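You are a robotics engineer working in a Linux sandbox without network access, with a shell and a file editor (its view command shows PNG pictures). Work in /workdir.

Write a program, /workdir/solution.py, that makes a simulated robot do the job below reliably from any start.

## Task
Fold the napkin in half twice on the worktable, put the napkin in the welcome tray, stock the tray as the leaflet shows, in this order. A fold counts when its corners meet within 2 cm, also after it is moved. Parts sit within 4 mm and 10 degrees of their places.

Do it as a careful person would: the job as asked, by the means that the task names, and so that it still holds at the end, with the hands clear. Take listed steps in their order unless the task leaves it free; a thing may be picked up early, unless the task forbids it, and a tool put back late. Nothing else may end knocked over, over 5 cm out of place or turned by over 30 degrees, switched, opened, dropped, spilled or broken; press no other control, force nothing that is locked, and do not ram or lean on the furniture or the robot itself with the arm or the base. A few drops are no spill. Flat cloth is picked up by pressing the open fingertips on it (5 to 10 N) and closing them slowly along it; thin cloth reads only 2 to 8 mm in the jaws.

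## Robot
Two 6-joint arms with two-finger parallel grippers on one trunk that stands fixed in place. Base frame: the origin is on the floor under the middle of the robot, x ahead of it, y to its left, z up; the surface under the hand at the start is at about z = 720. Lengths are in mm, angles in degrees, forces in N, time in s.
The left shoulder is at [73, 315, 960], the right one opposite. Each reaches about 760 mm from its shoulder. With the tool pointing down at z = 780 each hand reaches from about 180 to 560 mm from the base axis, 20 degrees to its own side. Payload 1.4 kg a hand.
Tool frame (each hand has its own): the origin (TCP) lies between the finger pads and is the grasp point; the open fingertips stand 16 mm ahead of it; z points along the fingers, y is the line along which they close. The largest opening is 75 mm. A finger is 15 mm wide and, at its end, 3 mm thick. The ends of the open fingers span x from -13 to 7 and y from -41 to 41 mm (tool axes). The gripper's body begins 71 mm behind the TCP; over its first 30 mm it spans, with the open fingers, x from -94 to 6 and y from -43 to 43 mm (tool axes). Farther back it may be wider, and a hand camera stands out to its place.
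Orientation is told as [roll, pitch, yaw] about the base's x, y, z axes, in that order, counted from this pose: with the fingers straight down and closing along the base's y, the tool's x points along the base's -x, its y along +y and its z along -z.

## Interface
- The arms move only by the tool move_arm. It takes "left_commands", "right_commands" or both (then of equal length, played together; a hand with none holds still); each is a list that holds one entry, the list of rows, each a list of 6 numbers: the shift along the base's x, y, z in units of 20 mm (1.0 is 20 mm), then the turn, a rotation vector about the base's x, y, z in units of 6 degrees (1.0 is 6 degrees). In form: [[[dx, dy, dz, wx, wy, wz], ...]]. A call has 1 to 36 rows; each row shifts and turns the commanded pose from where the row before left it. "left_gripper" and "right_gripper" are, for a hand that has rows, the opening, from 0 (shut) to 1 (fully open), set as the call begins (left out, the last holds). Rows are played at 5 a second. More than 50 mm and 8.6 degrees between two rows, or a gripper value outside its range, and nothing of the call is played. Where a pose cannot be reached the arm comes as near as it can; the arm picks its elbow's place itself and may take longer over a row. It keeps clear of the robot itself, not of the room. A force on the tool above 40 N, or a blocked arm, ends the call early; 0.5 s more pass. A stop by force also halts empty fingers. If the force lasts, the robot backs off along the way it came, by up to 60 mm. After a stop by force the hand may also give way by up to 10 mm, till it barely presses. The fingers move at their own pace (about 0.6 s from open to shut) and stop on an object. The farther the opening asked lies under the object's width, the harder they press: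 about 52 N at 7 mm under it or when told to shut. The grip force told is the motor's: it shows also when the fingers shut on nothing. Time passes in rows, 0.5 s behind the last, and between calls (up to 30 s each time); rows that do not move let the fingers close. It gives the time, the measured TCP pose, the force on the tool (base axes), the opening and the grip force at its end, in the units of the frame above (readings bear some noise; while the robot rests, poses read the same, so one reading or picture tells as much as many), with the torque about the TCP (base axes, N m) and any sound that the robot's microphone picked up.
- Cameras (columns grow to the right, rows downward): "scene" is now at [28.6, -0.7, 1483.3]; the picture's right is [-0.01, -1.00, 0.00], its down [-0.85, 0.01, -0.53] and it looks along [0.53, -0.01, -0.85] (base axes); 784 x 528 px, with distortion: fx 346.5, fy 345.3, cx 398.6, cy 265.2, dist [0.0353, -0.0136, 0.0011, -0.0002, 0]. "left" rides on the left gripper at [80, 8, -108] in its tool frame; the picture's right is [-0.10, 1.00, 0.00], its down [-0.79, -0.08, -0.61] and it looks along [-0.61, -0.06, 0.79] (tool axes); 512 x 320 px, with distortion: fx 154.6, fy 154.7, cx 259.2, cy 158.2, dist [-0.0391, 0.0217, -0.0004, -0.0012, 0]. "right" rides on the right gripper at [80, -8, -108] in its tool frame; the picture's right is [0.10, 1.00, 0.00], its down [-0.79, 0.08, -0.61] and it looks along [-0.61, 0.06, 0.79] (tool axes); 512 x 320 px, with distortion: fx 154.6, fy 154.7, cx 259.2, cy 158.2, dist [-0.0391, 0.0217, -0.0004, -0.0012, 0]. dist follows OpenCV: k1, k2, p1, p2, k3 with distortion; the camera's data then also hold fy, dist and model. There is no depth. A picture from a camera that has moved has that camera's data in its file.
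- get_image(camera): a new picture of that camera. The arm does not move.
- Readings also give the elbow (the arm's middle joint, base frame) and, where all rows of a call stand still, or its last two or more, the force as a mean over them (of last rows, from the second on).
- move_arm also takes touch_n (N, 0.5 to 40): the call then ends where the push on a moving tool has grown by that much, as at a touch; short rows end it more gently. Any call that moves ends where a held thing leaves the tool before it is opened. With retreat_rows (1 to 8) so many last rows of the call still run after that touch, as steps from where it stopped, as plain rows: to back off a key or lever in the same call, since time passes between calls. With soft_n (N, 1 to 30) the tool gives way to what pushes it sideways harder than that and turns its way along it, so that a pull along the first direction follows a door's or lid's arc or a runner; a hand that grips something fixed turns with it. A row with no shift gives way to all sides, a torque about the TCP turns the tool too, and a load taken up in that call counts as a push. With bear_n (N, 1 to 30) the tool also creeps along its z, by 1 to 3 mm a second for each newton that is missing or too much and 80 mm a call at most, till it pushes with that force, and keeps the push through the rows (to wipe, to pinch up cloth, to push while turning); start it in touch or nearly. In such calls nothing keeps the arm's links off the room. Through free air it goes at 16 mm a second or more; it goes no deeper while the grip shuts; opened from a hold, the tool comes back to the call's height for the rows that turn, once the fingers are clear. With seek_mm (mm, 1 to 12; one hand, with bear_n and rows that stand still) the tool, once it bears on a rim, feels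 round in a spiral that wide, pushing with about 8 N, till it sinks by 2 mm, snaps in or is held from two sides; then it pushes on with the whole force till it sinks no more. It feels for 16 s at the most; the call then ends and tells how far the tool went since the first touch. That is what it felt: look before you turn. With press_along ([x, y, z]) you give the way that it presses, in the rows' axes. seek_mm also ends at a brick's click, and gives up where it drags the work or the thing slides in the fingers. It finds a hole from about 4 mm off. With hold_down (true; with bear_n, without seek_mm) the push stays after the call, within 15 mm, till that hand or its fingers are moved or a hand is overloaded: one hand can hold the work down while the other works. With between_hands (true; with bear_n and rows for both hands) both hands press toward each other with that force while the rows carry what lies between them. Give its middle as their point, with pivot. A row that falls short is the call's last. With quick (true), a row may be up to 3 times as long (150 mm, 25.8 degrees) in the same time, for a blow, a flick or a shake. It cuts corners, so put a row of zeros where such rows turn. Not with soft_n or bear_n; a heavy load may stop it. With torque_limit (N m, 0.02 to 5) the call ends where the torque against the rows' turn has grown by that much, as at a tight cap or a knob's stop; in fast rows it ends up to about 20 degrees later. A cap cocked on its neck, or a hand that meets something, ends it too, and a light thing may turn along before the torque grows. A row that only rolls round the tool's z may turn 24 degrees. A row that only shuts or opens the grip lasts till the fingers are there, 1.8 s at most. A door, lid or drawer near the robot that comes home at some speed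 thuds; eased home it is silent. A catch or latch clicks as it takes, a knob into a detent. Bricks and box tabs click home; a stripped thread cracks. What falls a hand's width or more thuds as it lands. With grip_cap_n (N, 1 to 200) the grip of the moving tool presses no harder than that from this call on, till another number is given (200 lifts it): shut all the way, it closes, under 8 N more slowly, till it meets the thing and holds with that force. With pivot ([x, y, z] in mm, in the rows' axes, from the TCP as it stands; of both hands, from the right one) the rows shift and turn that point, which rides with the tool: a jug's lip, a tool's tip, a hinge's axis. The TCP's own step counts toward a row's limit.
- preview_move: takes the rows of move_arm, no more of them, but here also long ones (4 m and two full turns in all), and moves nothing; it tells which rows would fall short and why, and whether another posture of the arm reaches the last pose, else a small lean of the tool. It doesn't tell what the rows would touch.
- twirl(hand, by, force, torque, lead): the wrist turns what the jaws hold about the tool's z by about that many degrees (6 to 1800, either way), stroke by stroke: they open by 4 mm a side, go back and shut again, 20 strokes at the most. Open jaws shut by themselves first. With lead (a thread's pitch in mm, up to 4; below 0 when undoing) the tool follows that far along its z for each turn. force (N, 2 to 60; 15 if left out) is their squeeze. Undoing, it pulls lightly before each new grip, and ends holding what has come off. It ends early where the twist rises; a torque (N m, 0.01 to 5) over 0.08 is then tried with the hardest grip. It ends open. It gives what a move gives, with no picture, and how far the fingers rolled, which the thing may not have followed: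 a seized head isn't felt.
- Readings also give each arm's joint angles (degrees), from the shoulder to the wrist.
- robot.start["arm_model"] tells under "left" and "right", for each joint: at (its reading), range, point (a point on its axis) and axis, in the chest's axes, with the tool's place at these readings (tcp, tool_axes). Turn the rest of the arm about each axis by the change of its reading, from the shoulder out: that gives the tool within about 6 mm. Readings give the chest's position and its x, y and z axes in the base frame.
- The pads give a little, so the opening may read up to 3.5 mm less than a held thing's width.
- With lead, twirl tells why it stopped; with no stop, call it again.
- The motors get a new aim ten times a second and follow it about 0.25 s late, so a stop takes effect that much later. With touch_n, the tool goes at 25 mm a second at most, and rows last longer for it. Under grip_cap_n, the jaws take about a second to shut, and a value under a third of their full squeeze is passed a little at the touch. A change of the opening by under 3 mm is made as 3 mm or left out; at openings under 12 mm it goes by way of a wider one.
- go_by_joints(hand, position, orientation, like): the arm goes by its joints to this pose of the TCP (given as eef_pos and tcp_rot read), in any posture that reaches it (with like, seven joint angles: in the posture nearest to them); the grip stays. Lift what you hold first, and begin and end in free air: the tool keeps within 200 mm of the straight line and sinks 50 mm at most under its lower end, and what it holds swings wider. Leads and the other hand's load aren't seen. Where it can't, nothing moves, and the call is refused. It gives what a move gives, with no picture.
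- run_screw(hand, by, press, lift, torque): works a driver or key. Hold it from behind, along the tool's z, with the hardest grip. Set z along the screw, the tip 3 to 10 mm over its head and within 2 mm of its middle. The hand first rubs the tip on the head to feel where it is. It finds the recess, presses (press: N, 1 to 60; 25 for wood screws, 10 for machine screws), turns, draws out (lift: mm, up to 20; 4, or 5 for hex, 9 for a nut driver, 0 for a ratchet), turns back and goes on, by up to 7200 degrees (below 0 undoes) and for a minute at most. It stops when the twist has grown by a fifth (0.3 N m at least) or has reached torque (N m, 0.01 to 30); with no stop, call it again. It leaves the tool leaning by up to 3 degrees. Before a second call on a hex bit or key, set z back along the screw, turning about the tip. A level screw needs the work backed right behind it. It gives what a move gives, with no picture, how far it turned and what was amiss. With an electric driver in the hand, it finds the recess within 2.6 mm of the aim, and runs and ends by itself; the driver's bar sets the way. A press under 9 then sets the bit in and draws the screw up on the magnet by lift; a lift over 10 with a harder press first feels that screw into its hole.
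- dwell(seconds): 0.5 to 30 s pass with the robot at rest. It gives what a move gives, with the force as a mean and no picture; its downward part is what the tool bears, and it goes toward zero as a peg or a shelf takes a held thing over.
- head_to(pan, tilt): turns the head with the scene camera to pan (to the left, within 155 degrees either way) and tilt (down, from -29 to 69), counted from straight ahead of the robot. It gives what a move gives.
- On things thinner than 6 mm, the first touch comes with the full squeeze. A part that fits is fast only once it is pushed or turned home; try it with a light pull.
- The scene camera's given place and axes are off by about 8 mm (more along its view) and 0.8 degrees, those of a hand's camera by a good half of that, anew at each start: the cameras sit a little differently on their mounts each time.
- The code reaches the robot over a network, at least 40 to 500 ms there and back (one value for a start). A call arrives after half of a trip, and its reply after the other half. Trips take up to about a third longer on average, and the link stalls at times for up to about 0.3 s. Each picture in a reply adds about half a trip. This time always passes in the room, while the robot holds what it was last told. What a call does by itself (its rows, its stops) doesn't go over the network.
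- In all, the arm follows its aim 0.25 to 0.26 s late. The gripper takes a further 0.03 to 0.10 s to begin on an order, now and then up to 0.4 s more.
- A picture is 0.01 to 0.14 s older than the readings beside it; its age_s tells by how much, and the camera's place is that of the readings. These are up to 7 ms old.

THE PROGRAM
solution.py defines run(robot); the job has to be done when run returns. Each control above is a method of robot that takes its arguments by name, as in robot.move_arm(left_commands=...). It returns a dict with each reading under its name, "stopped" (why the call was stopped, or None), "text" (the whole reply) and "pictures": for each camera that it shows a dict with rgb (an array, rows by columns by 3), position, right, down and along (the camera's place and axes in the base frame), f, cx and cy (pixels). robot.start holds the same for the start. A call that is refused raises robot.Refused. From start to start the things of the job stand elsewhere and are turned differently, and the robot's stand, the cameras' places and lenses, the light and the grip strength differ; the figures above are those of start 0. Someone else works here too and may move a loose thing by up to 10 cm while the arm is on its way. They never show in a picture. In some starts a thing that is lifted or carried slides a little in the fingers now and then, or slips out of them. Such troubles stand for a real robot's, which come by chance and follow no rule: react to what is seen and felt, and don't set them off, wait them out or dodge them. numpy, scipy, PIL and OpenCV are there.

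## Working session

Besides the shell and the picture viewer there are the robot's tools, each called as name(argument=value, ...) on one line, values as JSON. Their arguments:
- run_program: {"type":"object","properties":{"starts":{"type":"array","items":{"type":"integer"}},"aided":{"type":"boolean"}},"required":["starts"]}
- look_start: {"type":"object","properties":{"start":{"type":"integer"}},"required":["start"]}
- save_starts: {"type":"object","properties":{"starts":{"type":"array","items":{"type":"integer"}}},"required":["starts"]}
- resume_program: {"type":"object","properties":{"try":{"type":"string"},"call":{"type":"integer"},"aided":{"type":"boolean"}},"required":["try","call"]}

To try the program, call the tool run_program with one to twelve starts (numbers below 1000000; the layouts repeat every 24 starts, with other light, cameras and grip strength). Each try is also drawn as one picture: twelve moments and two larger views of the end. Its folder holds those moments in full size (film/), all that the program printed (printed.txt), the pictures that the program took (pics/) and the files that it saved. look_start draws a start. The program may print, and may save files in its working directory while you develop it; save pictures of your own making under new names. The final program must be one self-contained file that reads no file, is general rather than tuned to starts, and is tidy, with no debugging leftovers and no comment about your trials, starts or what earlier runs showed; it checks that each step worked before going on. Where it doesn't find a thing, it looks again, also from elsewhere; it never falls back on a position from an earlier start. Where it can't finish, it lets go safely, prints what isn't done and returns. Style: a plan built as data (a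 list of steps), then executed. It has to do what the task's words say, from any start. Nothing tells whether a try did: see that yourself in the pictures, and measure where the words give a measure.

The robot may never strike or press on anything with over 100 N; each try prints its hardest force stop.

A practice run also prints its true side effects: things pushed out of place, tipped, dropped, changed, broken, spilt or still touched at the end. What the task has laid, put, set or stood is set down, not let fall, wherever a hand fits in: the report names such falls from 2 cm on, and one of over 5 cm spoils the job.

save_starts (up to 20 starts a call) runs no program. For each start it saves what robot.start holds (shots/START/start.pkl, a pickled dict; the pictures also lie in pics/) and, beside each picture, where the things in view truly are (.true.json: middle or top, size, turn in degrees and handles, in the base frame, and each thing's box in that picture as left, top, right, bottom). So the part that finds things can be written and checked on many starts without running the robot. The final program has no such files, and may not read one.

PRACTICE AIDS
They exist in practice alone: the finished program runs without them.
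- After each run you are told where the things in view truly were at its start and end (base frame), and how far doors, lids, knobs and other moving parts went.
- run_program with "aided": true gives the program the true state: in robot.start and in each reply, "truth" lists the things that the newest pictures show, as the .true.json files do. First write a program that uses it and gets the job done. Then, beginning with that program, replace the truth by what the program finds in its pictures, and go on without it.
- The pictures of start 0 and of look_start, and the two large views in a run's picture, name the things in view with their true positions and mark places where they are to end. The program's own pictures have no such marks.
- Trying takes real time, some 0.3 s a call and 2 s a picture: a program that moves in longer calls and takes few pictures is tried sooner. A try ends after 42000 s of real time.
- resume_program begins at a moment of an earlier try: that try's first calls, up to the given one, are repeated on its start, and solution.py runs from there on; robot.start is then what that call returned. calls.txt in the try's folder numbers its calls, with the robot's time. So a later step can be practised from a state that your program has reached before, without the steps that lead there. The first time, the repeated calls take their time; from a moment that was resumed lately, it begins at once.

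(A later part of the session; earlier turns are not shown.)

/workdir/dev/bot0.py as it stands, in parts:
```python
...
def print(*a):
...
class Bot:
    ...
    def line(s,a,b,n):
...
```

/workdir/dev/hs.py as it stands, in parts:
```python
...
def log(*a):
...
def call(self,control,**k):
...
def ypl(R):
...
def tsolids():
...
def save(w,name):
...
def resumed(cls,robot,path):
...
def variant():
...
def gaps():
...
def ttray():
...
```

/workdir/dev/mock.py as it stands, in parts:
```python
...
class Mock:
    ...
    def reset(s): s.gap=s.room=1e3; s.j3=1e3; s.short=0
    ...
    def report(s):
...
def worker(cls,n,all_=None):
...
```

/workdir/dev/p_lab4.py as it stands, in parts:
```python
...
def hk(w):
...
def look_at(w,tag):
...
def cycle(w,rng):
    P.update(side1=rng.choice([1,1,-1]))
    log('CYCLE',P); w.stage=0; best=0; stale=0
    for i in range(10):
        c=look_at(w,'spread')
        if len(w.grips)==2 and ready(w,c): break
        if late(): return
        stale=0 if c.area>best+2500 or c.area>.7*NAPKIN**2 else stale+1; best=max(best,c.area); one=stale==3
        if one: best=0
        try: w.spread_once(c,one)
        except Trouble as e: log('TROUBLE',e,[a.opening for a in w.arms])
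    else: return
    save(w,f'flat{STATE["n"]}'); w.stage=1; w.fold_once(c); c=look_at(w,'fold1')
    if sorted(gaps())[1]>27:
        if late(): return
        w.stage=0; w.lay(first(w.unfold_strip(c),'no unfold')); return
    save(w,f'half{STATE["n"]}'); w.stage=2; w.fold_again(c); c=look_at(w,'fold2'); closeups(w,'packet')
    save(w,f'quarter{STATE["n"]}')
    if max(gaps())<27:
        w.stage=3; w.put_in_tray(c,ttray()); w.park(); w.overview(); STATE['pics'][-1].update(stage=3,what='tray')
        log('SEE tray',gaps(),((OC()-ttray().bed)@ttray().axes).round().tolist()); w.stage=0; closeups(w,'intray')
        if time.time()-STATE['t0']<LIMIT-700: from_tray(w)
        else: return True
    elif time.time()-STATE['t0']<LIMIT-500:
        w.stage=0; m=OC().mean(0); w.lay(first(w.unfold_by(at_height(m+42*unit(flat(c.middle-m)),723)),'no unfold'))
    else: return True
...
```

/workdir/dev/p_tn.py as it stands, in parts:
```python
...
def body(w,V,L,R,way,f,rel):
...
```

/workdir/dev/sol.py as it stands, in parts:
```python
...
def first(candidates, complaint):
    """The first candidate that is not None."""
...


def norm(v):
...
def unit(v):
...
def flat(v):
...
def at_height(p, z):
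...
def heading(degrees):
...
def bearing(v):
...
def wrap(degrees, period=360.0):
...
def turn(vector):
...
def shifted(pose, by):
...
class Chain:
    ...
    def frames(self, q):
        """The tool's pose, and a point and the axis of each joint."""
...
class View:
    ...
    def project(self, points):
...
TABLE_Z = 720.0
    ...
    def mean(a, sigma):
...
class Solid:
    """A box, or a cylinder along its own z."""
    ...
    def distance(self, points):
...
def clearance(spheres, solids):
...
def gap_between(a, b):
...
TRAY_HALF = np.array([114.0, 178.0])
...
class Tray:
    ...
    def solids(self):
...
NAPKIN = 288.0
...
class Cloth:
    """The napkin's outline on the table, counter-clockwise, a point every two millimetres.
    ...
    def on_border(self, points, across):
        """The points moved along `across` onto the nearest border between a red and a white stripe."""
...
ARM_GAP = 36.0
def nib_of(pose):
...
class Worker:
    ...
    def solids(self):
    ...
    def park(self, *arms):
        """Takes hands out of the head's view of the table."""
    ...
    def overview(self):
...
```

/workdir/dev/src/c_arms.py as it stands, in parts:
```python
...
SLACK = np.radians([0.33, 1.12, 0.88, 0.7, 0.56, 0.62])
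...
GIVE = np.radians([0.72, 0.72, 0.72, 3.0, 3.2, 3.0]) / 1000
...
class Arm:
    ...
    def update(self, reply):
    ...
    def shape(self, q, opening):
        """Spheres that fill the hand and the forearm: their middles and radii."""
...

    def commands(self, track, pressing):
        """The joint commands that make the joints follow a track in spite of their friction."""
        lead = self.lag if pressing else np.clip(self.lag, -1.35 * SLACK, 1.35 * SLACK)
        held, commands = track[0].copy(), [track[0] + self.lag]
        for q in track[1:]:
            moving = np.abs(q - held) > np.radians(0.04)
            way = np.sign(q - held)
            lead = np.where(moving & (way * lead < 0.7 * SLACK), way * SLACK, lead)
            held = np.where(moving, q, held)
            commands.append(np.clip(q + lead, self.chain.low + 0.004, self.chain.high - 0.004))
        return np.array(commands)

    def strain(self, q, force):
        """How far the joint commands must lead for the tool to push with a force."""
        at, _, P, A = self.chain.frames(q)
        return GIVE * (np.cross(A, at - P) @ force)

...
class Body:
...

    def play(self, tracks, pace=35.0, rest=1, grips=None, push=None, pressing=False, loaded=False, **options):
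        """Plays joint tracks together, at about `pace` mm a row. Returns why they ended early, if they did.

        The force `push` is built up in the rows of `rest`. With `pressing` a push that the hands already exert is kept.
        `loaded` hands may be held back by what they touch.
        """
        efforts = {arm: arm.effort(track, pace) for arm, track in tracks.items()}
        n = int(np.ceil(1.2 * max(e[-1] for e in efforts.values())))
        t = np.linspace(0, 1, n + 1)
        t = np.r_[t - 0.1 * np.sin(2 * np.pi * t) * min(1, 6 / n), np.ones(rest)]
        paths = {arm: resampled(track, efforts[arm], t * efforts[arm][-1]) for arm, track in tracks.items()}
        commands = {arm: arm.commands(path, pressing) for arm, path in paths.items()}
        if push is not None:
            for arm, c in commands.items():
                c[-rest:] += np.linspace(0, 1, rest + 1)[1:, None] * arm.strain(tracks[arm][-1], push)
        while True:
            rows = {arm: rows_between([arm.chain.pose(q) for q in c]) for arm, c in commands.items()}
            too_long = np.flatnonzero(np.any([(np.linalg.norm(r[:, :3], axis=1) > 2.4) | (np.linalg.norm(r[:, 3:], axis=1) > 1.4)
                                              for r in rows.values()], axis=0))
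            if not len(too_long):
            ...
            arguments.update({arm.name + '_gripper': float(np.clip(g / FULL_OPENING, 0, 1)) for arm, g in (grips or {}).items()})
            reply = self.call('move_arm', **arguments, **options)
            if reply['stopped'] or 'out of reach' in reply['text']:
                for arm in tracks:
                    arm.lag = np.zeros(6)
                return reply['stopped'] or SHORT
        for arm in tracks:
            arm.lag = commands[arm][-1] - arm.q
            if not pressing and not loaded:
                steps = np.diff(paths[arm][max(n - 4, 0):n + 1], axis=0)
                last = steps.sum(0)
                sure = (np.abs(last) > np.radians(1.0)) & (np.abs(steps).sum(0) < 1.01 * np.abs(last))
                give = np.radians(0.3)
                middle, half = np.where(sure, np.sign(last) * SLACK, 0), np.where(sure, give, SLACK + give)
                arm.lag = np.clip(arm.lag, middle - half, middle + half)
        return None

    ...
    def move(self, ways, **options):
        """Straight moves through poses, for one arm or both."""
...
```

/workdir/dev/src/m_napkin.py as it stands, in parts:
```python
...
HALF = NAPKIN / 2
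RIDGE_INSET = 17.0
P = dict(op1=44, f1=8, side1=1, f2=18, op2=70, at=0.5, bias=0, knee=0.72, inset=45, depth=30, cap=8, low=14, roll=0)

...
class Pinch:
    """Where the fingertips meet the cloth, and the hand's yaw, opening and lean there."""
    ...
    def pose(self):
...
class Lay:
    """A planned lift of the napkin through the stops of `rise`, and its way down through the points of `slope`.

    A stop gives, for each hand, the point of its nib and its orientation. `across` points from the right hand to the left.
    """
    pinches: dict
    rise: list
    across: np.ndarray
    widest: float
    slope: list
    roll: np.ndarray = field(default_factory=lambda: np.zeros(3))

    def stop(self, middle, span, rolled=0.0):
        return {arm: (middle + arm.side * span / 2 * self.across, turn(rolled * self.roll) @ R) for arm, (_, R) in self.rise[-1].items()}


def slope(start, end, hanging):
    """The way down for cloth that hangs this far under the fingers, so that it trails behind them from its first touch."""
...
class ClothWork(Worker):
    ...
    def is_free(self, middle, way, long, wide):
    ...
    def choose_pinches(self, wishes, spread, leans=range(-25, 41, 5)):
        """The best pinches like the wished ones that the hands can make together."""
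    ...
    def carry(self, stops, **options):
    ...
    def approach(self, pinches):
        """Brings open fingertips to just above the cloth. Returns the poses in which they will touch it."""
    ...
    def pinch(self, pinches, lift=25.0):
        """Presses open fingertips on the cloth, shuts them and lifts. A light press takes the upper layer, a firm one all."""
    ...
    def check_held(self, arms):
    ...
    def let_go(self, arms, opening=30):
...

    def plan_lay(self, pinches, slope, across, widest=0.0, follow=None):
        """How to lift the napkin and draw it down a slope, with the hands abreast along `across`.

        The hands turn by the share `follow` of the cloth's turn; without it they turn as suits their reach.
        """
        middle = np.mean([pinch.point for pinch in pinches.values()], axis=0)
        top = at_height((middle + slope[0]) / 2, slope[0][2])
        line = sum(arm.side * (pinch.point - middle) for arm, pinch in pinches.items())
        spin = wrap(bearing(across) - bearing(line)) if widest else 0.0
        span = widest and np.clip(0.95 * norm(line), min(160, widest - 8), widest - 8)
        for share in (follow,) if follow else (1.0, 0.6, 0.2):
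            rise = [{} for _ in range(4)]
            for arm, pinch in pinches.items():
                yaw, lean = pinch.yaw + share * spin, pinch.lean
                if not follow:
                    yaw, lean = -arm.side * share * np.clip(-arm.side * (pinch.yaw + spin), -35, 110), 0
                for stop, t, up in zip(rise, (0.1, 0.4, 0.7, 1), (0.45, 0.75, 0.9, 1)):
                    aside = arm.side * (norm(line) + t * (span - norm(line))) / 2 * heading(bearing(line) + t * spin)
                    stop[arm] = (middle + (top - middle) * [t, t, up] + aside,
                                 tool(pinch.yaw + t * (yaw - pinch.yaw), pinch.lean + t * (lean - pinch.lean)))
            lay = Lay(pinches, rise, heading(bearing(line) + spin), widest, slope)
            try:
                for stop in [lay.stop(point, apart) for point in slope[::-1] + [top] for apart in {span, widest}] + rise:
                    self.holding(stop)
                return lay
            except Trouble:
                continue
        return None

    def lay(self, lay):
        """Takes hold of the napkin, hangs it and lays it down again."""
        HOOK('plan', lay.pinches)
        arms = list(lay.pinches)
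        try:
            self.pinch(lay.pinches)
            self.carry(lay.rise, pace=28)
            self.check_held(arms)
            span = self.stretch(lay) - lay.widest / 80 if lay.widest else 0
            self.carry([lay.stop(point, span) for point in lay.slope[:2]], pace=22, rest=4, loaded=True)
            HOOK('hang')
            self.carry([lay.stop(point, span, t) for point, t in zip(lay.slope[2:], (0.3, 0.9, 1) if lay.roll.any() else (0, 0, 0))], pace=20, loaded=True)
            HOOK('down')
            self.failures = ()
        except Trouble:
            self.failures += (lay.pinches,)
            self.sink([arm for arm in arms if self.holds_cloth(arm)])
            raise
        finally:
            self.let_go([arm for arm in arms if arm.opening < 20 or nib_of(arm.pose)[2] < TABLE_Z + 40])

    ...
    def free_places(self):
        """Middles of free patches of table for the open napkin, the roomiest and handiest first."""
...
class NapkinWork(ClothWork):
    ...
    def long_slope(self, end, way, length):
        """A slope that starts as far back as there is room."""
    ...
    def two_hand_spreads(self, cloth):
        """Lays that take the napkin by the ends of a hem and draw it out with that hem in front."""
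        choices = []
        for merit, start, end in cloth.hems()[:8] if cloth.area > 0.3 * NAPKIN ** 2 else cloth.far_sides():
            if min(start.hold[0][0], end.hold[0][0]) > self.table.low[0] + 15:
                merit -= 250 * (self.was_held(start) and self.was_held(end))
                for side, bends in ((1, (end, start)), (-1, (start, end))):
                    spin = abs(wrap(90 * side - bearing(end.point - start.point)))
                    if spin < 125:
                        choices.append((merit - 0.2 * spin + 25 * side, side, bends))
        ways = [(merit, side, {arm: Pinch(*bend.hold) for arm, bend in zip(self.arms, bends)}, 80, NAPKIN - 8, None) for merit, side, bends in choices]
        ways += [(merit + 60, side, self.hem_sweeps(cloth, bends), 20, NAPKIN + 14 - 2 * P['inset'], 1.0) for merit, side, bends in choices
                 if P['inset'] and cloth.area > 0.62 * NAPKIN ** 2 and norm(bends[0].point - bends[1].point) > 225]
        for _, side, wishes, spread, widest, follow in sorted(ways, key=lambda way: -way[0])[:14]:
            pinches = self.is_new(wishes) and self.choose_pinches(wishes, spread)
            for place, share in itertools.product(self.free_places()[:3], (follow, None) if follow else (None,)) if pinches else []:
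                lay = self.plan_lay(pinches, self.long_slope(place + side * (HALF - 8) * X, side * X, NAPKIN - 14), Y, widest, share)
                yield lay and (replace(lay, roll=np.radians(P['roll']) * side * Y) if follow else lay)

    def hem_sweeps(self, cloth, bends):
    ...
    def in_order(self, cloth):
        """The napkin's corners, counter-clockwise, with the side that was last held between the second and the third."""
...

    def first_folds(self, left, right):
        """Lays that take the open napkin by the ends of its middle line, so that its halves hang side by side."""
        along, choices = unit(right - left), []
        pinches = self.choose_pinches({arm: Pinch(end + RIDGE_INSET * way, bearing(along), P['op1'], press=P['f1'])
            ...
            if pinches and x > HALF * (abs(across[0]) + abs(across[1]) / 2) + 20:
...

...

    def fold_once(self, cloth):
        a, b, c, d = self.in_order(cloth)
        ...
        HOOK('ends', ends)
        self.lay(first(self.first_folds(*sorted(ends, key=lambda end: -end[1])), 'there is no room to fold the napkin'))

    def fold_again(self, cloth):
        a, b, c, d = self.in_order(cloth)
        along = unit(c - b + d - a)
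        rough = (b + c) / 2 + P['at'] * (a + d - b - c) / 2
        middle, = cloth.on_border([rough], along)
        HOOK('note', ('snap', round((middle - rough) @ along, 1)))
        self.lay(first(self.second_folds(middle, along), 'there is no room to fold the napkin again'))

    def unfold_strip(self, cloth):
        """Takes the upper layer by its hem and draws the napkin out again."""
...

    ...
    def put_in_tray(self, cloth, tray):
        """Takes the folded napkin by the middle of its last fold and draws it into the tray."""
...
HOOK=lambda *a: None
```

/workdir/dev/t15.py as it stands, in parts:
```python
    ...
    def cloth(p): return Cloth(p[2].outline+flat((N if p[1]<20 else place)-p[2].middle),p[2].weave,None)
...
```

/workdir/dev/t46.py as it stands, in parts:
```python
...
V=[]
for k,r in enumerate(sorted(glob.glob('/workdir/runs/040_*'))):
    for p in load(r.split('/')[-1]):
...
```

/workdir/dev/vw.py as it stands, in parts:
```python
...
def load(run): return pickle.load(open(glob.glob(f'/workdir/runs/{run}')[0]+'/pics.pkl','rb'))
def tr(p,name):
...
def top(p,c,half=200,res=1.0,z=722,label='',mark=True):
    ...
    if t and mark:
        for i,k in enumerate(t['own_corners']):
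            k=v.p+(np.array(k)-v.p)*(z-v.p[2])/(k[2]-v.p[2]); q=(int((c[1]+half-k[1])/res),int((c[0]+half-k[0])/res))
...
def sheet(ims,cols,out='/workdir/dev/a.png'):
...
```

View /workdir/dev/b.png

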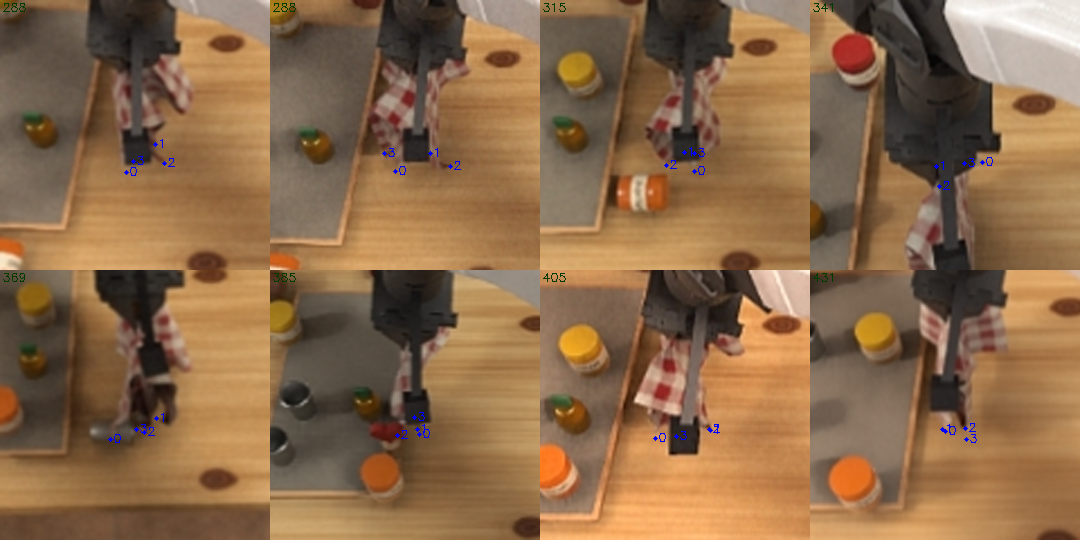

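```bash
cd /workdir
grep -h SAVED runs/058_start{288,405,431,315,385}/log.txt; cat dev/mock.py dev/t31.py; cat dev/build.py
```

```text
[54 143s 508r] SAVED flat54 after call 54
[75 194s 696r] SAVED half75 after call 75
[98 258s 952r] SAVED quarter98 after call 98
[196 522s 2065r] SAVED flat196 after call 196
[215 574s 2266r] SAVED half215 after call 215
[239 640s 2458r] SAVED quarter239 after call 239
[56 132s 497r] SAVED flat56 after call 56
[75 179s 696r] SAVED half75 after call 75
[99 238s 940r] SAVED quarter99 after call 99
[102 255s 1084r] SAVED flat102 after call 102
[122 300s 1255r] SAVED half122 after call 122
[143 355s 1465r] SAVED quarter143 after call 143
[77 194s 730r] SAVED flat77 after call 77
[145 364s 1360r] SAVED flat145 after call 145
[183 457s 1724r] SAVED flat183 after call 183
[238 602s 2245r] SAVED flat238 after call 238
[259 650s 2411r] SAVED half259 after call 259
[281 712s 2589r] SAVED quarter281 after call 281
[99 253s 995r] SAVED flat99 after call 99
[119 301s 1167r] SAVED half119 after call 119
[142 360s 1369r] SAVED quarter142 after call 142
"""offline kinematic stand-in for the robot"""
import sys,json,pickle; sys.path.insert(0,'/workdir/dev')
import sol
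from sol import *
import hs
import traceback
NAMES=['finger']*2*len(FINGER)+['body']*9+['neck','m1','m2','wrist','rod','rod','cam']+['fore']*7
class Mock:
    class Refused(Exception): pass
    def __init__(s,n):
        s.start=pickle.load(open(f'/workdir/shots/{n%24}/start.pkl','rb')); s.arms={k:Arm(k,s.start) for k in('left','right')}
        s.cmd={k:a.read for k,a in s.arms.items()}; s.qc={k:a.q.copy() for k,a in s.arms.items()}; s.open={k:75. for k in s.arms}
        s.t=0; s.solids=lambda:[]; s.held=1.5; s.reset()
    def reset(s): s.gap=s.room=1e3; s.j3=1e3; s.short=0
    def reply(s,text=''):
        r=dict(stopped=None,text=text,time_s=s.t)
        for k,a in s.arms.items():
            p,R=a.chain.pose(a.q); y=hs.ypl(R); q=np.zeros(7); q[JOINTS]=np.degrees(a.q)
            r.update({k+'_eef_pos':p,k+'_tcp_rot':[y[2],-y[1],y[0]],k+'_joint angles':q,k+'_opening':s.open[k],k+'_finger_force':20,k+'_contact_force':[0,0,0]})
        return r
    def head_to(s,**k): return s.reply()
    def dwell(s,**k): return s.reply()
    def move_arm(s,**k):
        c0=dict(s.cmd); text=''; n=max(len(k.get(a+'_commands',[[]])[0]) for a in s.arms); assert 1<=n<=36; s.t+=n/5+.8
        for h in s.arms:
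            if h+'_gripper' in k: s.open[h]=k[h+'_gripper']*75 or s.held
        for i in range(n):
            for h,a in s.arms.items():
                if h+'_commands' not in k: continue
                r=np.array(k[h+'_commands'][0][i]); assert norm(r[:3])<=2.5 and norm(r[3:])<=8.6/6,r
                c=s.cmd[h]=s.cmd[h][0]+20*r[:3],turn(np.radians(6*r[3:]))@s.cmd[h][1]; q=a.chain.solve(c,0)
                if q is None: text='out of reach'; s.short+=1; s.short==1 and print('SHORT',h,i,n,np.degrees(s.qc[h]).round(),c[0].round(),hs.ypl(c[1]).round(),'belief err',s.w and [(x.chain.pose(x.q+x.lag)[0]-c0[h][0]).round() for x in s.w.arms if x.name==h],[f.name for f in traceback.extract_stack() if 'sol.py' in f.filename][-6:-2]); s.cmd[h]=a.chain.pose(s.qc[h]); continue
                s.qc[h]=q; a.q=np.clip(a.q,q-SLACK,q+SLACK); s.j3=min(s.j3,np.degrees(q[2]))
            S=[a.shape(a.q,s.open[h]) for h,a in s.arms.items()]; g=gap_between(*S); s.near(S)
            if g<s.gap: s.gap=g; a,b=S; D=np.linalg.norm(a[0][:,None]-b[0][None],axis=-1)-a[1][:,None]-b[1][None]; i_,j_=np.unravel_index(D.argmin(),D.shape); s.gapwhy=[NAMES[i_],NAMES[j_],a[0][i_].round()]+[f'{f.name}:{f.lineno}' for f in traceback.extract_stack()][-8:-4]
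        return s.reply(text)
    def near(s,S):
        for (c,r),h in zip(S,s.arms):
            for j,x in enumerate(s.solids()):
                d=x.distance(c+max(0,718-c[:,2].min())*Z)-r
                if d.min()<s.room:
                    s.room=d.min(); s.why=f"({h} {NAMES[d.argmin()]} vs {j}@{x.centre.round()} nib {nib_of(s.arms[h].chain.pose(s.arms[h].q)).round()} in {[f.name for f in traceback.extract_stack() if 'sol.py' in f.filename][-7:-3]})"
    def report(s):
        r=f'gap {s.gap:.0f} {s.gapwhy if s.gap<32 else ""} room {s.room:.0f} {s.why if s.room<4 else ""} j3 {s.j3:.0f} short {s.short} t {s.t:.0f}'; s.reset(); return r
def true_things(n):
    T=json.load(open(f'/workdir/shots/{n%24}/pics/000_scene.true.json')); return T if isinstance(T,list) else T['things']
def worker(cls,n,all_=None):
    hs.log=lambda *a:None
    m=Mock(n); hs.STATE['all']=T=all_ or true_things(n)
    class W(cls):
        def things(s): return hs.tsolids()
        def look(s,arm): pass
    w=W(m); w.table=TableMap(np.array([t for t in T if t['name']=='worktable'][0]['top'][:2])); m.solids=w.solids; m.w=w
    w.covered=np.zeros_like(w.table.known); return w,m
from mock import *
import time,types
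np.set_printoptions(precision=0,suppress=True,linewidth=200)
def rect(c,way,long,wide):
    n=np.cross(Z,way); C=[c-way*long/2-n*wide/2,c+way*long/2-n*wide/2,c+way*long/2+n*wide/2,c-way*long/2+n*wide/2]
    O=np.concatenate([np.linspace(a,b,int(norm(a-b)/2),endpoint=False) for a,b in zip(C,C[1:]+C[:1])]); return Cloth(O,np.ones(len(O),complex),None,O,np.ones(len(O)))
def free(w):
    Pt=w.table.points; t=hs.ttray(); S=hs.tsolids()+[Solid(t.centre,t.axes,np.r_[TRAY_HALF,20])]; w.free=np.min([x.distance(Pt+z*Z) for x in S for z in (2,10)],axis=0)>3
def job(n):
    w,m=worker(NapkinWork,n); L=[]
    _l=w.lay
    def lay(l,*a): L.append(l); _l(l,*a)
    w.lay=lay; N=[]; sol.HOOK=lambda t,a=None: t=='note' and N.append(a)
    free(w)
    w.park(); c=w.free_places()[0]; o=f'{n} c {c[:2]}'; cl=rect(c,heading(3*(-1)**n),288,288); w.grips=[c+140*X]
    t=[t for t in hs.STATE['all'] if t['name']=='welcome tray' and 'top' in t][0]; tray=hs.ttray(); assert norm(tray.bed-t['top'])<2
    for k,f in enumerate((w.fold_once,w.fold_again,lambda cl:w.put_in_tray(cl,tray))):
        t=time.time(); m.reset()
        try:
            f(cl); t1=time.time()-t; R=hs.ypl(w.right.pose[1]); w.park()
            if k<2:
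                l=L[-1]; end=at_height(l.slope[-1],720); way=unit(flat(end-l.slope[0])); cl=rect(end-72*way,way,144,288/(k+1))
                o+=f' | w{bearing(way):.0f} {[(a.name[0],int(p.lean)) for a,p in l.pinches.items()]} {(end-72*way)[:2]} {t1:.0f}s '
            else: o+=f' | {N[-1]} {R} {t1:.0f}s'
            o+=m.report()[:-5] if m.gap<20 or m.room<3 or m.short else ''
        except Trouble as e: o+=f' TROUBLE {e} {time.time()-t:.0f}s'; break
    return o.replace(', ',' ')
from multiprocessing import Pool
if __name__=='__main__': print('\n'.join(Pool(2).map(job,[int(a) for a in sys.argv[1:]],1)))
import glob,sys
src='\n\n'.join(open(f).read() for f in sorted(glob.glob('/workdir/dev/src/*.py')))
open('/workdir/dev/sol.py','w').write(src)
if 'final' in sys.argv: open('/workdir/solution.py','w').write(src)
```

```bash
cd /workdir/dev; cp -r src src_old6; python - <<'E'
import re
s=open('src/c_arms.py').read()
s=s.replace('''    def commands(self, track, pressing):
        """The joint commands that make the joints follow a track in spite of their friction."""
        lead = self.lag if pressing else np.clip(self.lag, -1.35 * SLACK, 1.35 * SLACK)
        held, commands = track[0].copy(), [track[0] + self.lag]
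''','''    def commands(self, track, pressing, bear):
        """The joint commands that make the joints follow a track in spite of their friction, with the force `bear` on the way."""
        lead = self.lag if pressing else np.clip(self.lag - self.strain(track[0], bear), -1.35 * SLACK, 1.35 * SLACK)
        held, commands = track[0].copy(), [track[0] + self.lag]
''')
s=s.replace("commands.append(np.clip(q + lead, self","commands.append(np.clip(q + lead + self.strain(q, bear), self")
s=s.replace('''        at, _, P, A = self.chain.frames(q)
        return GIVE''','''        if force is None:
            return 0.0
        at, _, P, A = self.chain.frames(q)
        return GIVE''')
s=s.replace("push=None, pressing=False, loaded=False, **options):","push=None, bear=None, pressing=False, loaded=False, **options):")
s=s.replace("arm.commands(path, pressing)","arm.commands(path, pressing, bear)")
s=s.replace("if not pressing and not loaded:","if not pressing and not loaded and bear is None:")
open('src/c_arms.py','w').write(s)

s=open('src/m_napkin.py').read()
s=s.replace("low=14, roll=0)","low=14, roll=0, back=28, dip=60, roll1=20, swivel=1, fs=8, wipe=1, turn=60, ins2=17, hands2=2)")
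s=s.replace('''    roll: np.ndarray = field(default_factory=lambda: np.zeros(3))

    def stop(self, middle, span, rolled=0.0):
        return {arm: (middle + arm.side * span / 2 * self.across, turn(rolled * self.roll) @ R) for arm, (_, R) in self.rise[-1].items()}
''','''    rolls: tuple = (0,) * 5

    def stop(self, middle, span, roll=0.0):
        return {arm: (middle + arm.side * span / 2 * self.across, turn(np.radians(roll) * Y) @ R) for arm, (_, R) in self.rise[-1].items()}

    def descent(self, span):
        return [self.stop(point, span, roll) for point, roll in zip(self.slope, self.rolls)]
''')
s=s.replace("def plan_lay(self, pinches, slope, across, widest=0.0, follow=None):","def plan_lay(self, pinches, slope, across, widest=0.0, follow=None, rolls=(0,) * 5):")
s=s.replace("lay = Lay(pinches, rise, heading(bearing(line) + spin), widest, slope)","lay = Lay(pinches, rise, heading(bearing(line) + spin), widest, slope, rolls)")
s=s.replace("for stop in [lay.stop(point, apart) for point in slope[::-1] + [top] for apart in {span, widest}] + rise:","for stop in [stop for apart in {span, widest} for stop in lay.descent(apart)[::-1] + [lay.stop(top, apart)]] + rise:")
s=s.replace('''            self.carry([lay.stop(point, span) for point in lay.slope[:2]], pace=22, rest=4, loaded=True)
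            HOOK('hang')
            self.carry([lay.stop(point, span, t) for point, t in zip(lay.slope[2:], (0.3, 0.9, 1) if lay.roll.any() else (0, 0, 0))], pace=20, loaded=True)
''','''            self.carry(lay.descent(span)[:1], pace=22, rest=3, loaded=True)
            self.check_held(arms)
            HOOK('hang')
            self.carry(lay.descent(span)[1:], pace=18, loaded=True)
''')
s=s.replace('''                lay = self.plan_lay(pinches, self.long_slope(place + side * (HALF - 8) * X, side * X, NAPKIN - 14), Y, widest, share)
                yield lay and (replace(lay, roll=np.radians(P['roll']) * side * Y) if follow else lay)
''','''                end = place + side * (HALF - 8) * X
                if P['wipe'] and side > 0:
                    yield self.plan_lay(pinches, self.over_edge(end, NAPKIN - 14, 130), Y, widest, share)
                yield self.plan_lay(pinches, self.long_slope(end, side * X, NAPKIN - 14), Y, widest, share)
''')
a=s.index("    def first_folds("); b=s.index("    def fold_once(")
s=s[:a]+'''    def over_edge(self, end, hanging, dip):
        """The way for hanging cloth down in front of the table and then over the edge, which strokes it flat."""
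        near = self.table.low[0]
        x = max(near - P['back'], 200)
        return [np.array([x, end[1], TABLE_Z + z]) for x, z in
                ((x, hanging + 45), (x, hanging - dip), (near + 25, 0.6 * (hanging - dip)), (end[0] - 40, 16), (end[0], 6))]

    def folds(self, ends, inset, opening, press, ahead):
        """Lays that take cloth by the ends of its middle line, so that its halves hang side by side."""
        left, right = sorted(ends, key=lambda end: -end[1])
        along, wide, near = unit(right - left), norm(right - left), self.table.low[0]
        pinches = self.choose_pinches({arm: Pinch(end + inset * way, bearing(along), opening, press=press)
                                       for arm, end, way in zip(self.arms, (left, right), (along, -along))}, 0)
        for spare, y in itertools.product((60, 30, 10), sorted(range(-160, 161, 20), key=abs)) if pinches else ():
            if self.is_free(np.array([near + ahead / 2 + 8, y, TABLE_Z]), X, ahead, wide + spare):
                for rolls in ((0, 0, 0, P['roll1'], P['roll1']), (0, 30, 30, 20, 20)):
                    yield self.plan_lay(pinches, self.over_edge(np.array([near + ahead, y, TABLE_Z]), HALF - 10, P['dip']), Y,
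                                        wide - 2 * inset + 10, 1.0, rolls)

    def swivels(self, cloth):
        """Ways to turn the strip on the table under pressing fingertips, as lists of pinches."""
        a, b, c, d = self.in_order(cloth)
        along, middle = unit(c - b + d - a), cloth.middle
        choices = []
        for goal, x, y in itertools.product((1, -1), range(150, 211, 15), range(-120, 121, 20)):
            place = np.array([self.table.low[0] + x, y, TABLE_Z])
            spin = wrap(90 + goal * P['turn'] - bearing(along), 180)
            if all(self.is_free(middle + t * (place - middle), heading(bearing(along) + t * spin), NAPKIN + 16, HALF + 16) for t in (0.4, 0.7, 1)):
                choices.append((norm(place - middle) + abs(spin) + 0.5 * abs(y) + x, place, spin))
        for _, place, spin in sorted(choices, key=lambda choice: choice[0])[:12]:
            across = heading(bearing(along) + spin + 90)
            if not any(self.folds([place + HALF / 2 * across, place - HALF / 2 * across], P['ins2'], P['op2'], P['f2'], 210)):
                continue
            for offsets in [{self.right: 0}, {self.left: 0}] if P['swivel'] == 1 else [{self.left: 95, self.right: -95}]:
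                for flip, lean in itertools.product((0, 180), (0, 10, 20, 30)):
                    way = [{arm: Pinch(middle + t * (place - middle) + off * np.sign(along[1]) * heading(bearing(along) + t * spin),
                                       -90 * np.sign(off) + wrap(bearing(along) - 90, 180) + t * spin if off else
                                       bearing(along) + t * spin + flip + 90 * (P['swivel'] == 1), 72, lean)
                            for arm, off in offsets.items()} for t in np.linspace(0, 1, 7)]
                    if all(self.can_press(stop) for stop in way[::-1]):
                        yield way

    def can_press(self, pinches):
        joints = {arm: arm.joints(shifted(pinch.pose, -8 * Z), margin=7) for arm, pinch in pinches.items()}
        if any(q is None for q in joints.values()):
            return False
        shapes = [arm.shape(q, pinches[arm].opening) for arm, q in joints.items()]
        return all(clearance(shape, self.solids()) > 5 for shape in shapes) and (len(shapes) < 2 or gap_between(*shapes) > ARM_GAP)

    def swivel(self, cloth):
        way = first(self.swivels(cloth), 'there is no room to turn the napkin')
        HOOK('plan', way[0])
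        poses = self.approach(way[0])
        self.body.move({arm: [pose] for arm, pose in poses.items()}, pace=8, rest=3, push=-P['fs'] * Z, pressing=True)
        HOOK('pressed', poses)
        self.body.move({arm: [stop[arm].pose for stop in way[1:]] for arm in poses}, pace=14, bear=-P['fs'] * Z)
        HOOK('lifted')
        self.let_go(list(poses))
        self.grips = [cloth.middle + 72 * heading(way[-1][next(iter(poses))].yaw - way[0][next(iter(poses))].yaw)]

'''+s[b:]
s=s.replace('''        self.lay(first(self.first_folds(*sorted(ends, key=lambda end: -end[1])), 'there is no room to fold the napkin'))''','''        self.lay(first(self.folds(ends, RIDGE_INSET, P['op1'], P['f1'], 235), 'there is no room to fold the napkin'))''')
a=s.index("    def fold_again("); b=s.index("    def unfold_strip(")
s=s[:a]+'''    def fold_again(self, cloth):
        corners = cloth.corners()
        a, b, c, d = np.roll(corners, int(norm(corners[1] - corners[0]) > norm(corners[2] - corners[1])), axis=0)
        ends = [(b + c) / 2, (a + d) / 2]
        HOOK('note', ('snap', [round(norm(p - q), 1) for p, q in zip(ends, cloth.on_border(ends, unit(c - b + d - a)))]))
        ends = cloth.on_border(ends, unit(c - b + d - a))
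        self.lay(first(self.folds(ends, P['ins2'], P['op2'], P['f2'], 210), 'there is no room to fold the napkin again'))

'''+s[b:]
open('src/m_napkin.py','w').write(s)
E
python build.py
cat > t31.py <<'E'
from mock import *
import time,types,os
np.set_printoptions(precision=0,suppress=True,linewidth=200)
P.update(eval(os.environ.get('P','{}')))
def rect(c,way,long,wide):
    n=np.cross(Z,way); C=[c-way*long/2-n*wide/2,c+way*long/2-n*wide/2,c+way*long/2+n*wide/2,c-way*long/2+n*wide/2]
    O=np.concatenate([np.linspace(a,b,int(norm(a-b)/2),endpoint=False) for a,b in zip(C,C[1:]+C[:1])]); cl=Cloth(O,np.ones(len(O),complex),None,O,np.ones(len(O))); cl.on_border=lambda p,a:p; return cl
def free(w):
    Pt=w.table.points; t=hs.ttray(); S=hs.tsolids()+[Solid(t.centre,t.axes,np.r_[TRAY_HALF,20])]; w.free=np.min([x.distance(Pt+z*Z) for x in S for z in (2,10)],axis=0)>3
def job(n):
    w,m=worker(NapkinWork,n); L=[]
    _l=w.lay
    def lay(l,*a): L.append(l); _l(l,*a)
    w.lay=lay; N=[]; sol.HOOK=lambda t,a=None: t=='note' and N.append(a)
    _s=w.swivels
    def sw(c):
        for x in _s(c): L.append(x); yield x
    w.swivels=sw
    free(w)
    w.park(); c=w.free_places()[0]; o=f'{n} near {w.table.low[0]:.0f} c {c[:2]}'; cl=rect(c,heading(3*(-1)**n),288,288); w.grips=[c+140*X]
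    tray=hs.ttray()
    for k,f in enumerate((w.fold_once,w.swivel,w.fold_again,lambda cl:w.put_in_tray(cl,tray))):
        t=time.time(); m.reset()
        try:
            f(cl); t1=time.time()-t; R=hs.ypl(w.right.pose[1]); w.park(); l=L[-1]
            if k in(0,2):
                end=at_height(l.slope[-1],720); way=X; cl=rect(end-72*way,way,144,288/(k/2+1))
                o+=f' | {[(a.name[0],int(p.lean)) for a,p in l.pinches.items()]} r{l.rolls[1]} {(end-72*way)[:2]} {t1:.0f}s '
            elif k==1:
                a=next(iter(l[0])); sp=l[-1][a].yaw-l[0][a].yaw; c=np.mean([p.point for p in l[-1].values()],0); cl=rect(c,heading(sp),144,288); o+=f' | sw {a.name[0]} {sp:.0f} l{l[0][a].lean} {c[:2]} {t1:.0f}s '
            else: o+=f' | {N[-1][1:]} {t1:.0f}s'
            o+=m.report()[:-5] if m.gap<20 or m.room<3 or m.short else ''
        except Trouble as e: o+=f' TROUBLE {e} {time.time()-t:.0f}s'; break
    return o.replace(', ',' ').replace("'",'')
from multiprocessing import Pool
if __name__=='__main__': print('\n'.join(Pool(2).map(job,[int(a) for a in sys.argv[1:]],1)))
E
time python t31.py 0 2 14 21 23 9 | cut -c1-330
```

```text
0 near 260 c [428.  46.] | [(l 5) (r 5)] r0 [423.  40.] 0s  | sw r 60 l10 [410.  40.] 1s  | [(l -25) (r 35)] r30 [398.  80.] 1s gap 42  room -3 (left body vs 13@[422. 285. 757.] nib [376. 139. 747.] in [fold_again lay carry move]) j3 29 short 0  | (-14 1.0 20 -27) 0s
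2 near 310 c [478.  76.] | [(l 5) (r 5)] r0 [473.  60.] 0s  | sw r -60 l20 [460.  20.] 13s  | [(l 40) (r 35)] r0 [448.   0.] 0s  | (-22 1.0 20 -34) 0s
14 near 210 c [378.  16.] TROUBLE there is no room to fold the napkin 2s
21 near 260 c [428.  94.] | [(l 5) (r 5)] r0 [423.  60.] 0s  | sw r 60 l10 [410.  60.] 1s  | [(l -25) (r 35)] r30 [398.  80.] 1s  | (-84 1.0 20 -85) 0s
23 near 260 c [428. -12.] | [(l 5) (r 5)] r0 [423.   0.] 0s  | sw r -60 l0 [410.   0.] 3s  | [(l 35) (r -25)] r30 [ 398. -100.] 1s  | (-14 1.0 20 -23) 0s
9 near 310 c [ 478. -128.] | [(l 10) (r 0)] r0 [ 473. -140.] 0s  | sw r -60 l0 [460. -60.] 1s  | [(l 35) (r -25)] r0 [ 448. -120.] 1s gap 45  room -9 (left finger vs 12@[380.  58. 736.] nib [379.  28. 660.] in [fold_again lay pinch move]) j3 33 short 0  | (-106 1.0 20 -102) 0s
real	0m17.877s
user	0m32.375s
sys	0m0.464s
```

```bash
cd /workdir/dev; cat > p_r1.py <<'E'
import sys; sys.path.insert(0,'/workdir/dev')
from hs import *
from p_lab4 import hk,look_at,closeups
@guarded
def run(robot):
    V=variant(); P.update(V.get('P',{})); w=resumed(NapkinWork,robot,'/workdir/runs/'+V['pkl']); hk(w); w.body.call('dwell',seconds=.5); w.stage=0
    c=look_at(w,'spread')
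    for k,(tag,f) in enumerate((('fold1',w.fold_once),('swivel',w.swivel),('fold2',w.fold_again))):
        if k<V.get('from',0): continue
        w.stage=[1,0,2][k]; f(c); c=look_at(w,tag); save(w,f'{tag}_{STATE["n"]}')
    if max(gaps())<27 and V.get('carry',1):
        w.stage=0; w.put_in_tray(c,ttray()); w.park(); w.overview(); STATE['pics'][-1].update(stage=3,what='tray'); log('SEE tray',gaps())
E
cp p_r1.py ../solution.py; echo "dict(pkl='058_start288/flat54.pkl',P=dict(op2=56))" > variants.txt
```

```text
(no output)
```

resume_program(try="058_start288", call=54, aided=true)

```text
start 288: the program ran to its end; ended at 298 s after 56 calls; force stops 0; side effects: none; picture: runs/059_start288/film.png
truly, at the start (base frame, mm): napkin middle [457.0, 40.0, 742.0], its own corners [[462.0, 38.0, 720.0], [503.0, -40.0, 725.0], [401.0, 6.0, 721.0], [464.0, 132.0, 721.0]], 20% lying open; worktable top [660.0, -5.0, 720.0], turned -90.0 degrees; welcome tray top [536.0, -276.0, 726.0], turned 166.0 degrees; welcome tray middle [521.0, -337.0, 734.0], turned 166.0 degrees; schnapps flask middle [333.0, 363.0, 790.0], turned -149.0 degrees; cranberry jam jar middle [661.0, 262.0, 740.0], turned -86.0 degrees; apricot jam jar middle [267.0, 301.0, 740.0], turned 87.0 degrees; little honey jar middle [602.0, 360.0, 753.0], turned -122.0 degrees; pewter cup middle [539.0, 404.0, 751.0], turned 52.0 degrees; pewter cup middle [424.0, 365.0, 751.0], turned -92.0 degrees; souvenir cow bell middle [422.0, 285.0, 757.0], turned -92.0 degrees; wooden heart middle [410.0, 481.0, 730.0], turned 179.0 degrees; pantry board middle [463.0, 324.0, 724.0], turned -92.0 degrees
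truly, at the end (base frame, mm): napkin middle [421.0, 67.0, 725.0], its own corners [[347.0, -10.0, 724.0], [350.0, 26.0, 721.0], [340.0, 27.0, 721.0], [352.0, -6.0, 721.0]], 27% lying open; worktable top [660.0, -5.0, 720.0], turned -90.0 degrees; welcome tray top [536.0, -276.0, 726.0], turned 166.0 degrees; welcome tray middle [521.0, -337.0, 734.0], turned 166.0 degrees; schnapps flask middle [333.0, 363.0, 790.0], turned -149.0 degrees; cranberry jam jar middle [661.0, 262.0, 740.0], turned -86.0 degrees; apricot jam jar middle [267.0, 301.0, 740.0], turned 87.0 degrees; little honey jar middle [602.0, 360.0, 753.0], turned -122.0 degrees; pewter cup middle [539.0, 404.0, 751.0], turned 52.0 degrees; pewter cup middle [424.0, 365.0, 751.0], turned -92.0 degrees; souvenir cow bell middle [422.0, 285.0, 757.0], turned -92.0 degrees; wooden heart middle [410.0, 481.0, 730.0], turned 179.0 degrees
```

```bash
cd /workdir/dev; grep -vE "look|NAP" ../runs/059_start288/log.txt | cut -c1-220; cat > t51.py <<'E'
from vw import *
import os
ims=[]; S=int(os.environ.get('S',260))
for r in sys.argv[1:]:
  for p in load(r):
    if p['tag']=='hang':
        oc=np.array(tr(p,'napkin')['own_corners']); v=p['view']; u=v.project(oc.mean(0)+[0,0,60]); W=170
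        im=cv2.resize(cv2.getRectSubPix(v.rgb,(W,W),(float(u[0]),float(u[1]))),(S,S),interpolation=cv2.INTER_CUBIC)
        for k,w in enumerate((v.project(oc)-u)*S/W+S/2): cv2.circle(im,tuple(w.astype(int)),2,(0,0,255),-1); cv2.putText(im,str(k),tuple(w.astype(int)+3),0,.4,(0,0,255),1)
        if os.environ.get('HANG'): ims.append(im)
    elif p.get('what') and p['what'] not in os.environ.get('SKIP','').split(','):
        c=np.array(tr(p,'napkin')['centre']); H=180; im=top(p,c,H,1.0,label=f"{r[-3:]} {p['what']}")
        for pose in p.get('poses',[]):
            n=nib_of(pose); f=lambda k:(int(c[1]+H-k[1]),int(c[0]+H-k[0])); cv2.line(im,f(n-25*pose[1][:,1]),f(n+25*pose[1][:,1]),(0,255,0),2)
        ims.append(cv2.resize(im,(S,S),interpolation=cv2.INTER_AREA))
sheet(ims,int(os.environ.get('C',4)))
E
HANG=1 python t51.py 059_start288
```

```text
[0 0s 312r] VARIANT dict(pkl='058_start288/flat54.pkl',P=dict(op2=56))
[2 145s 315r] SEE spread area 0.95 sides [279. 282. 277. 287.] true 0.95 [283, 282, 293, 279, 409, 394] [ 1.  1.  1. 12.]
[2 145s 315r] PLAN [(array([399., 173., 720.]), -89, 5, 44), (array([404., -77., 720.]), 91, 5, 44)]
[10 164s 337r]    pressed l open 43.7 sq 0.1 off [-2.4  0.3 -2.3] F [ 1.  -0.6 11.1] r open 44.0 sq 0.0 off [4.1 2.4 0.4] F [-3.4 -2.2 11.5]
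[11 171s 388r]   grip left 1.9 51.8N nib [398.6 175.1 717.3] [-88.6   4.2   0.1] F [-0.7  1.1 11.6] right 3.2 6.3N nib [406.9 -76.2 720.2] [91.6  5.3  0.2] F [-1.8  0.4 12. ]
[12 173s 401r]    lifted l open 1.9 sq 52.0 off [ 2.8 -1.7 25.6] F [ 0.2 -1.3 -2.6] r open 1.7 sq 52.3 off [ 0.1  0.5 20. ] F [ 4.5  1.8 -0.8]
[17 182s 449r] HANG 1 [292, 281, 4, 13, 293, 280] [49. 45. 41. 54.]
[19 190s 503r]   grip left 29.8 0.1N nib [500.2 164.8 729.6] [-89.    6.3 -14.9] F [ 1.4 -1.1 -0.3] right 29.8 0.1N nib [494.  -86.7 724.1] [90.3 11.2  6.7] F [ 4.7  3.7 -1.1]
[23 202s 524r] SEE fold1 area 0.51 sides [145. 285. 147. 295.] true 0.51 [295, 293, 4, 8, 299, 290] [4. 3. 2. 1.]
[23 202s 524r] SAVED fold1_23 after call 23
[23 202s 532r] PLAN [(array([436.,  42., 720.]), 357, 10, 72)]
[30 226s 565r]    pressed r open 72.1 sq 0.0 off [-2.3 -0.9 -1.7] F [ 1.2 -0.4  9. ]
[31 231s 601r]    lifted r open 72.2 sq 0.1 off [-28.6 -21.5   0.9] F [3.8 3.5 8.3]
[32 232s 613r]   grip right 72.2 0.0N nib [407.1  21.1 720.8] [59.8  9.7  0.1] F [3.3 3.6 7.6]
[36 242s 633r] SEE swivel area 0.49 sides [141. 289. 145. 282.] true 0.5 [284, 282, 4, 7, 287, 280] [4. 3. 2. 1.]
[36 242s 633r] SAVED swivel_36 after call 36
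[36 242s 633r] NOTE ('snap', [0.0, 2.8])
[36 242s 634r] PLAN [(array([443.,  65., 720.]), 51, -25, 56), (array([374., -19., 720.]), 51, 35, 56)]
[44 260s 687r]    pressed l open 55.8 sq 0.1 off [ 0.8  0.  -2.6] F [-0.2  2.1 19.1] r open 56.3 sq 0.0 off [ 5.9 10.4  1.9] F [-3.5 -3.5 21.7]
[45 268s 762r]   grip left 2.0 40.1N nib [440.3  63.1 717.6] [ 51.9 -27.    0.1] F [ 2.6  0.9 17.7] right 3.2 15.1N nib [382.   -3.5 721.4] [51.9 38.7  0.8] F [-1.  -1.9 17.4]
[46 270s 780r]    lifted l open 2.0 sq 39.9 off [-3.4  1.1 22. ] F [ 4.9 -2.3 -2.6] r open 3.2 sq 14.1 off [ 3.3 -1.4 27.8] F [ 1.1  3.4 -3. ]
[50 277s 840r] HANG 2 [20, 35, 25, 8, 42, 13] [63. 56. 47. 62.]
[52 286s 902r]   grip left 29.9 0.0N nib [473.4 114.3 729. ] [ 99.  -23.4  21.8] F [2.1 0.3 1.8] right 30.1 0.1N nib [470.9   4.8 734.6] [77.1 33.  23.2] F [1.1 1.4 0.7]
[56 297s 923r] SEE fold2 area 0.27 sides [162. 150. 120. 163.] true 0.27 [36, 35, 10, 7, 38, 32] [4. 1. 1. 1.]
[56 297s 923r] SAVED fold2_56 after call 56
```

View /workdir/dev/a.png

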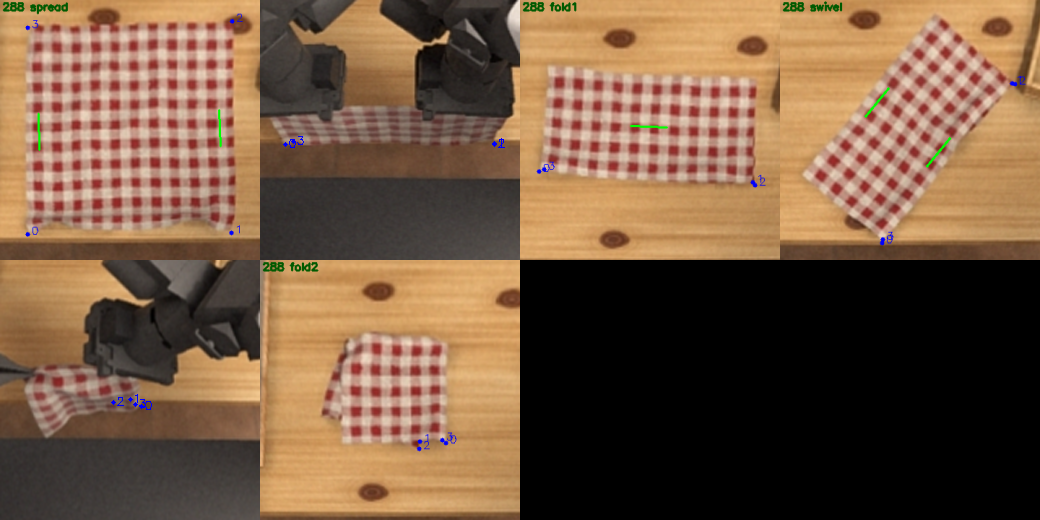

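```bash
cd /workdir/dev; python - <<'E'
from vw import *
L=load('059_start288'); ims=[]
for p in L:
    if p.get('what') in('swivel','fold2'):
        c=np.array(tr(p,'napkin')['centre']); H=170 if p['what']=='swivel' else 110; res=H/250; im=top(p,c,H,res)
        for pose in p.get('poses',[]):
            n=nib_of(pose); f=lambda k:(int((c[1]+H-k[1])/res),int((c[0]+H-k[0])/res)); cv2.line(im,f(n-28*pose[1][:,1]),f(n+28*pose[1][:,1]),(0,255,0),1); cv2.circle(im,f(n),3,(0,255,0),-1)
        ims.append(im[:500,:500]); print(tr(p,'napkin')['own_corners'])
    if p['tag']=='hang' and p['stage']==2:
        oc=np.array(tr(p,'napkin')['own_corners']); print(oc); v=p['view']; u=v.project(oc.mean(0)+[0,40,60]); W=150;S=500
        ims.append(cv2.resize(cv2.getRectSubPix(v.rgb,(W,W),(float(u[0]),float(u[1]))),(S,S),interpolation=cv2.INTER_CUBIC))
sheet(ims,3)
E
ls ../runs/059_start288/film | head -20
```

```text
[[248.0, 58.0, 724.0], [469.0, -121.0, 723.0], [469.0, -125.0, 722.0], [254.0, 58.0, 721.0]]
[[226. -13. 783.]
 [238.   2. 776.]
 [236.  25. 767.]
 [229.  -6. 782.]]
[[347.0, -10.0, 724.0], [350.0, 26.0, 721.0], [340.0, 27.0, 721.0], [352.0, -6.0, 721.0]]
00_0s.png
01_20s.png
02_46s.png
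03_69s.png
04_93s.png
05_112s.png
06_143s.png
07_162s.png
08_192s.png
09_231s.png
10_278s.png
11_298s.png
```

View /workdir/dev/a.png

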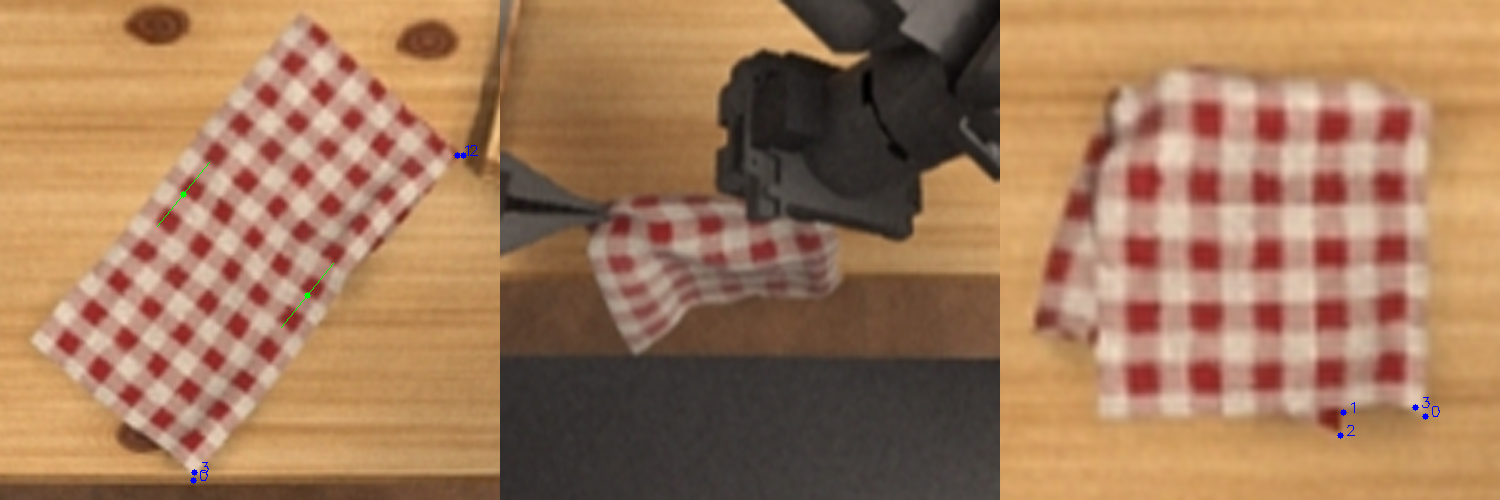

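```bash
cd /workdir/dev; S=135 C=10 python t35.py spread 058_start303 058_start322 058_start341 058_start378 058_start405 058_start422 058_start431 058_start352 058_start369
```

```text
(no output)
```

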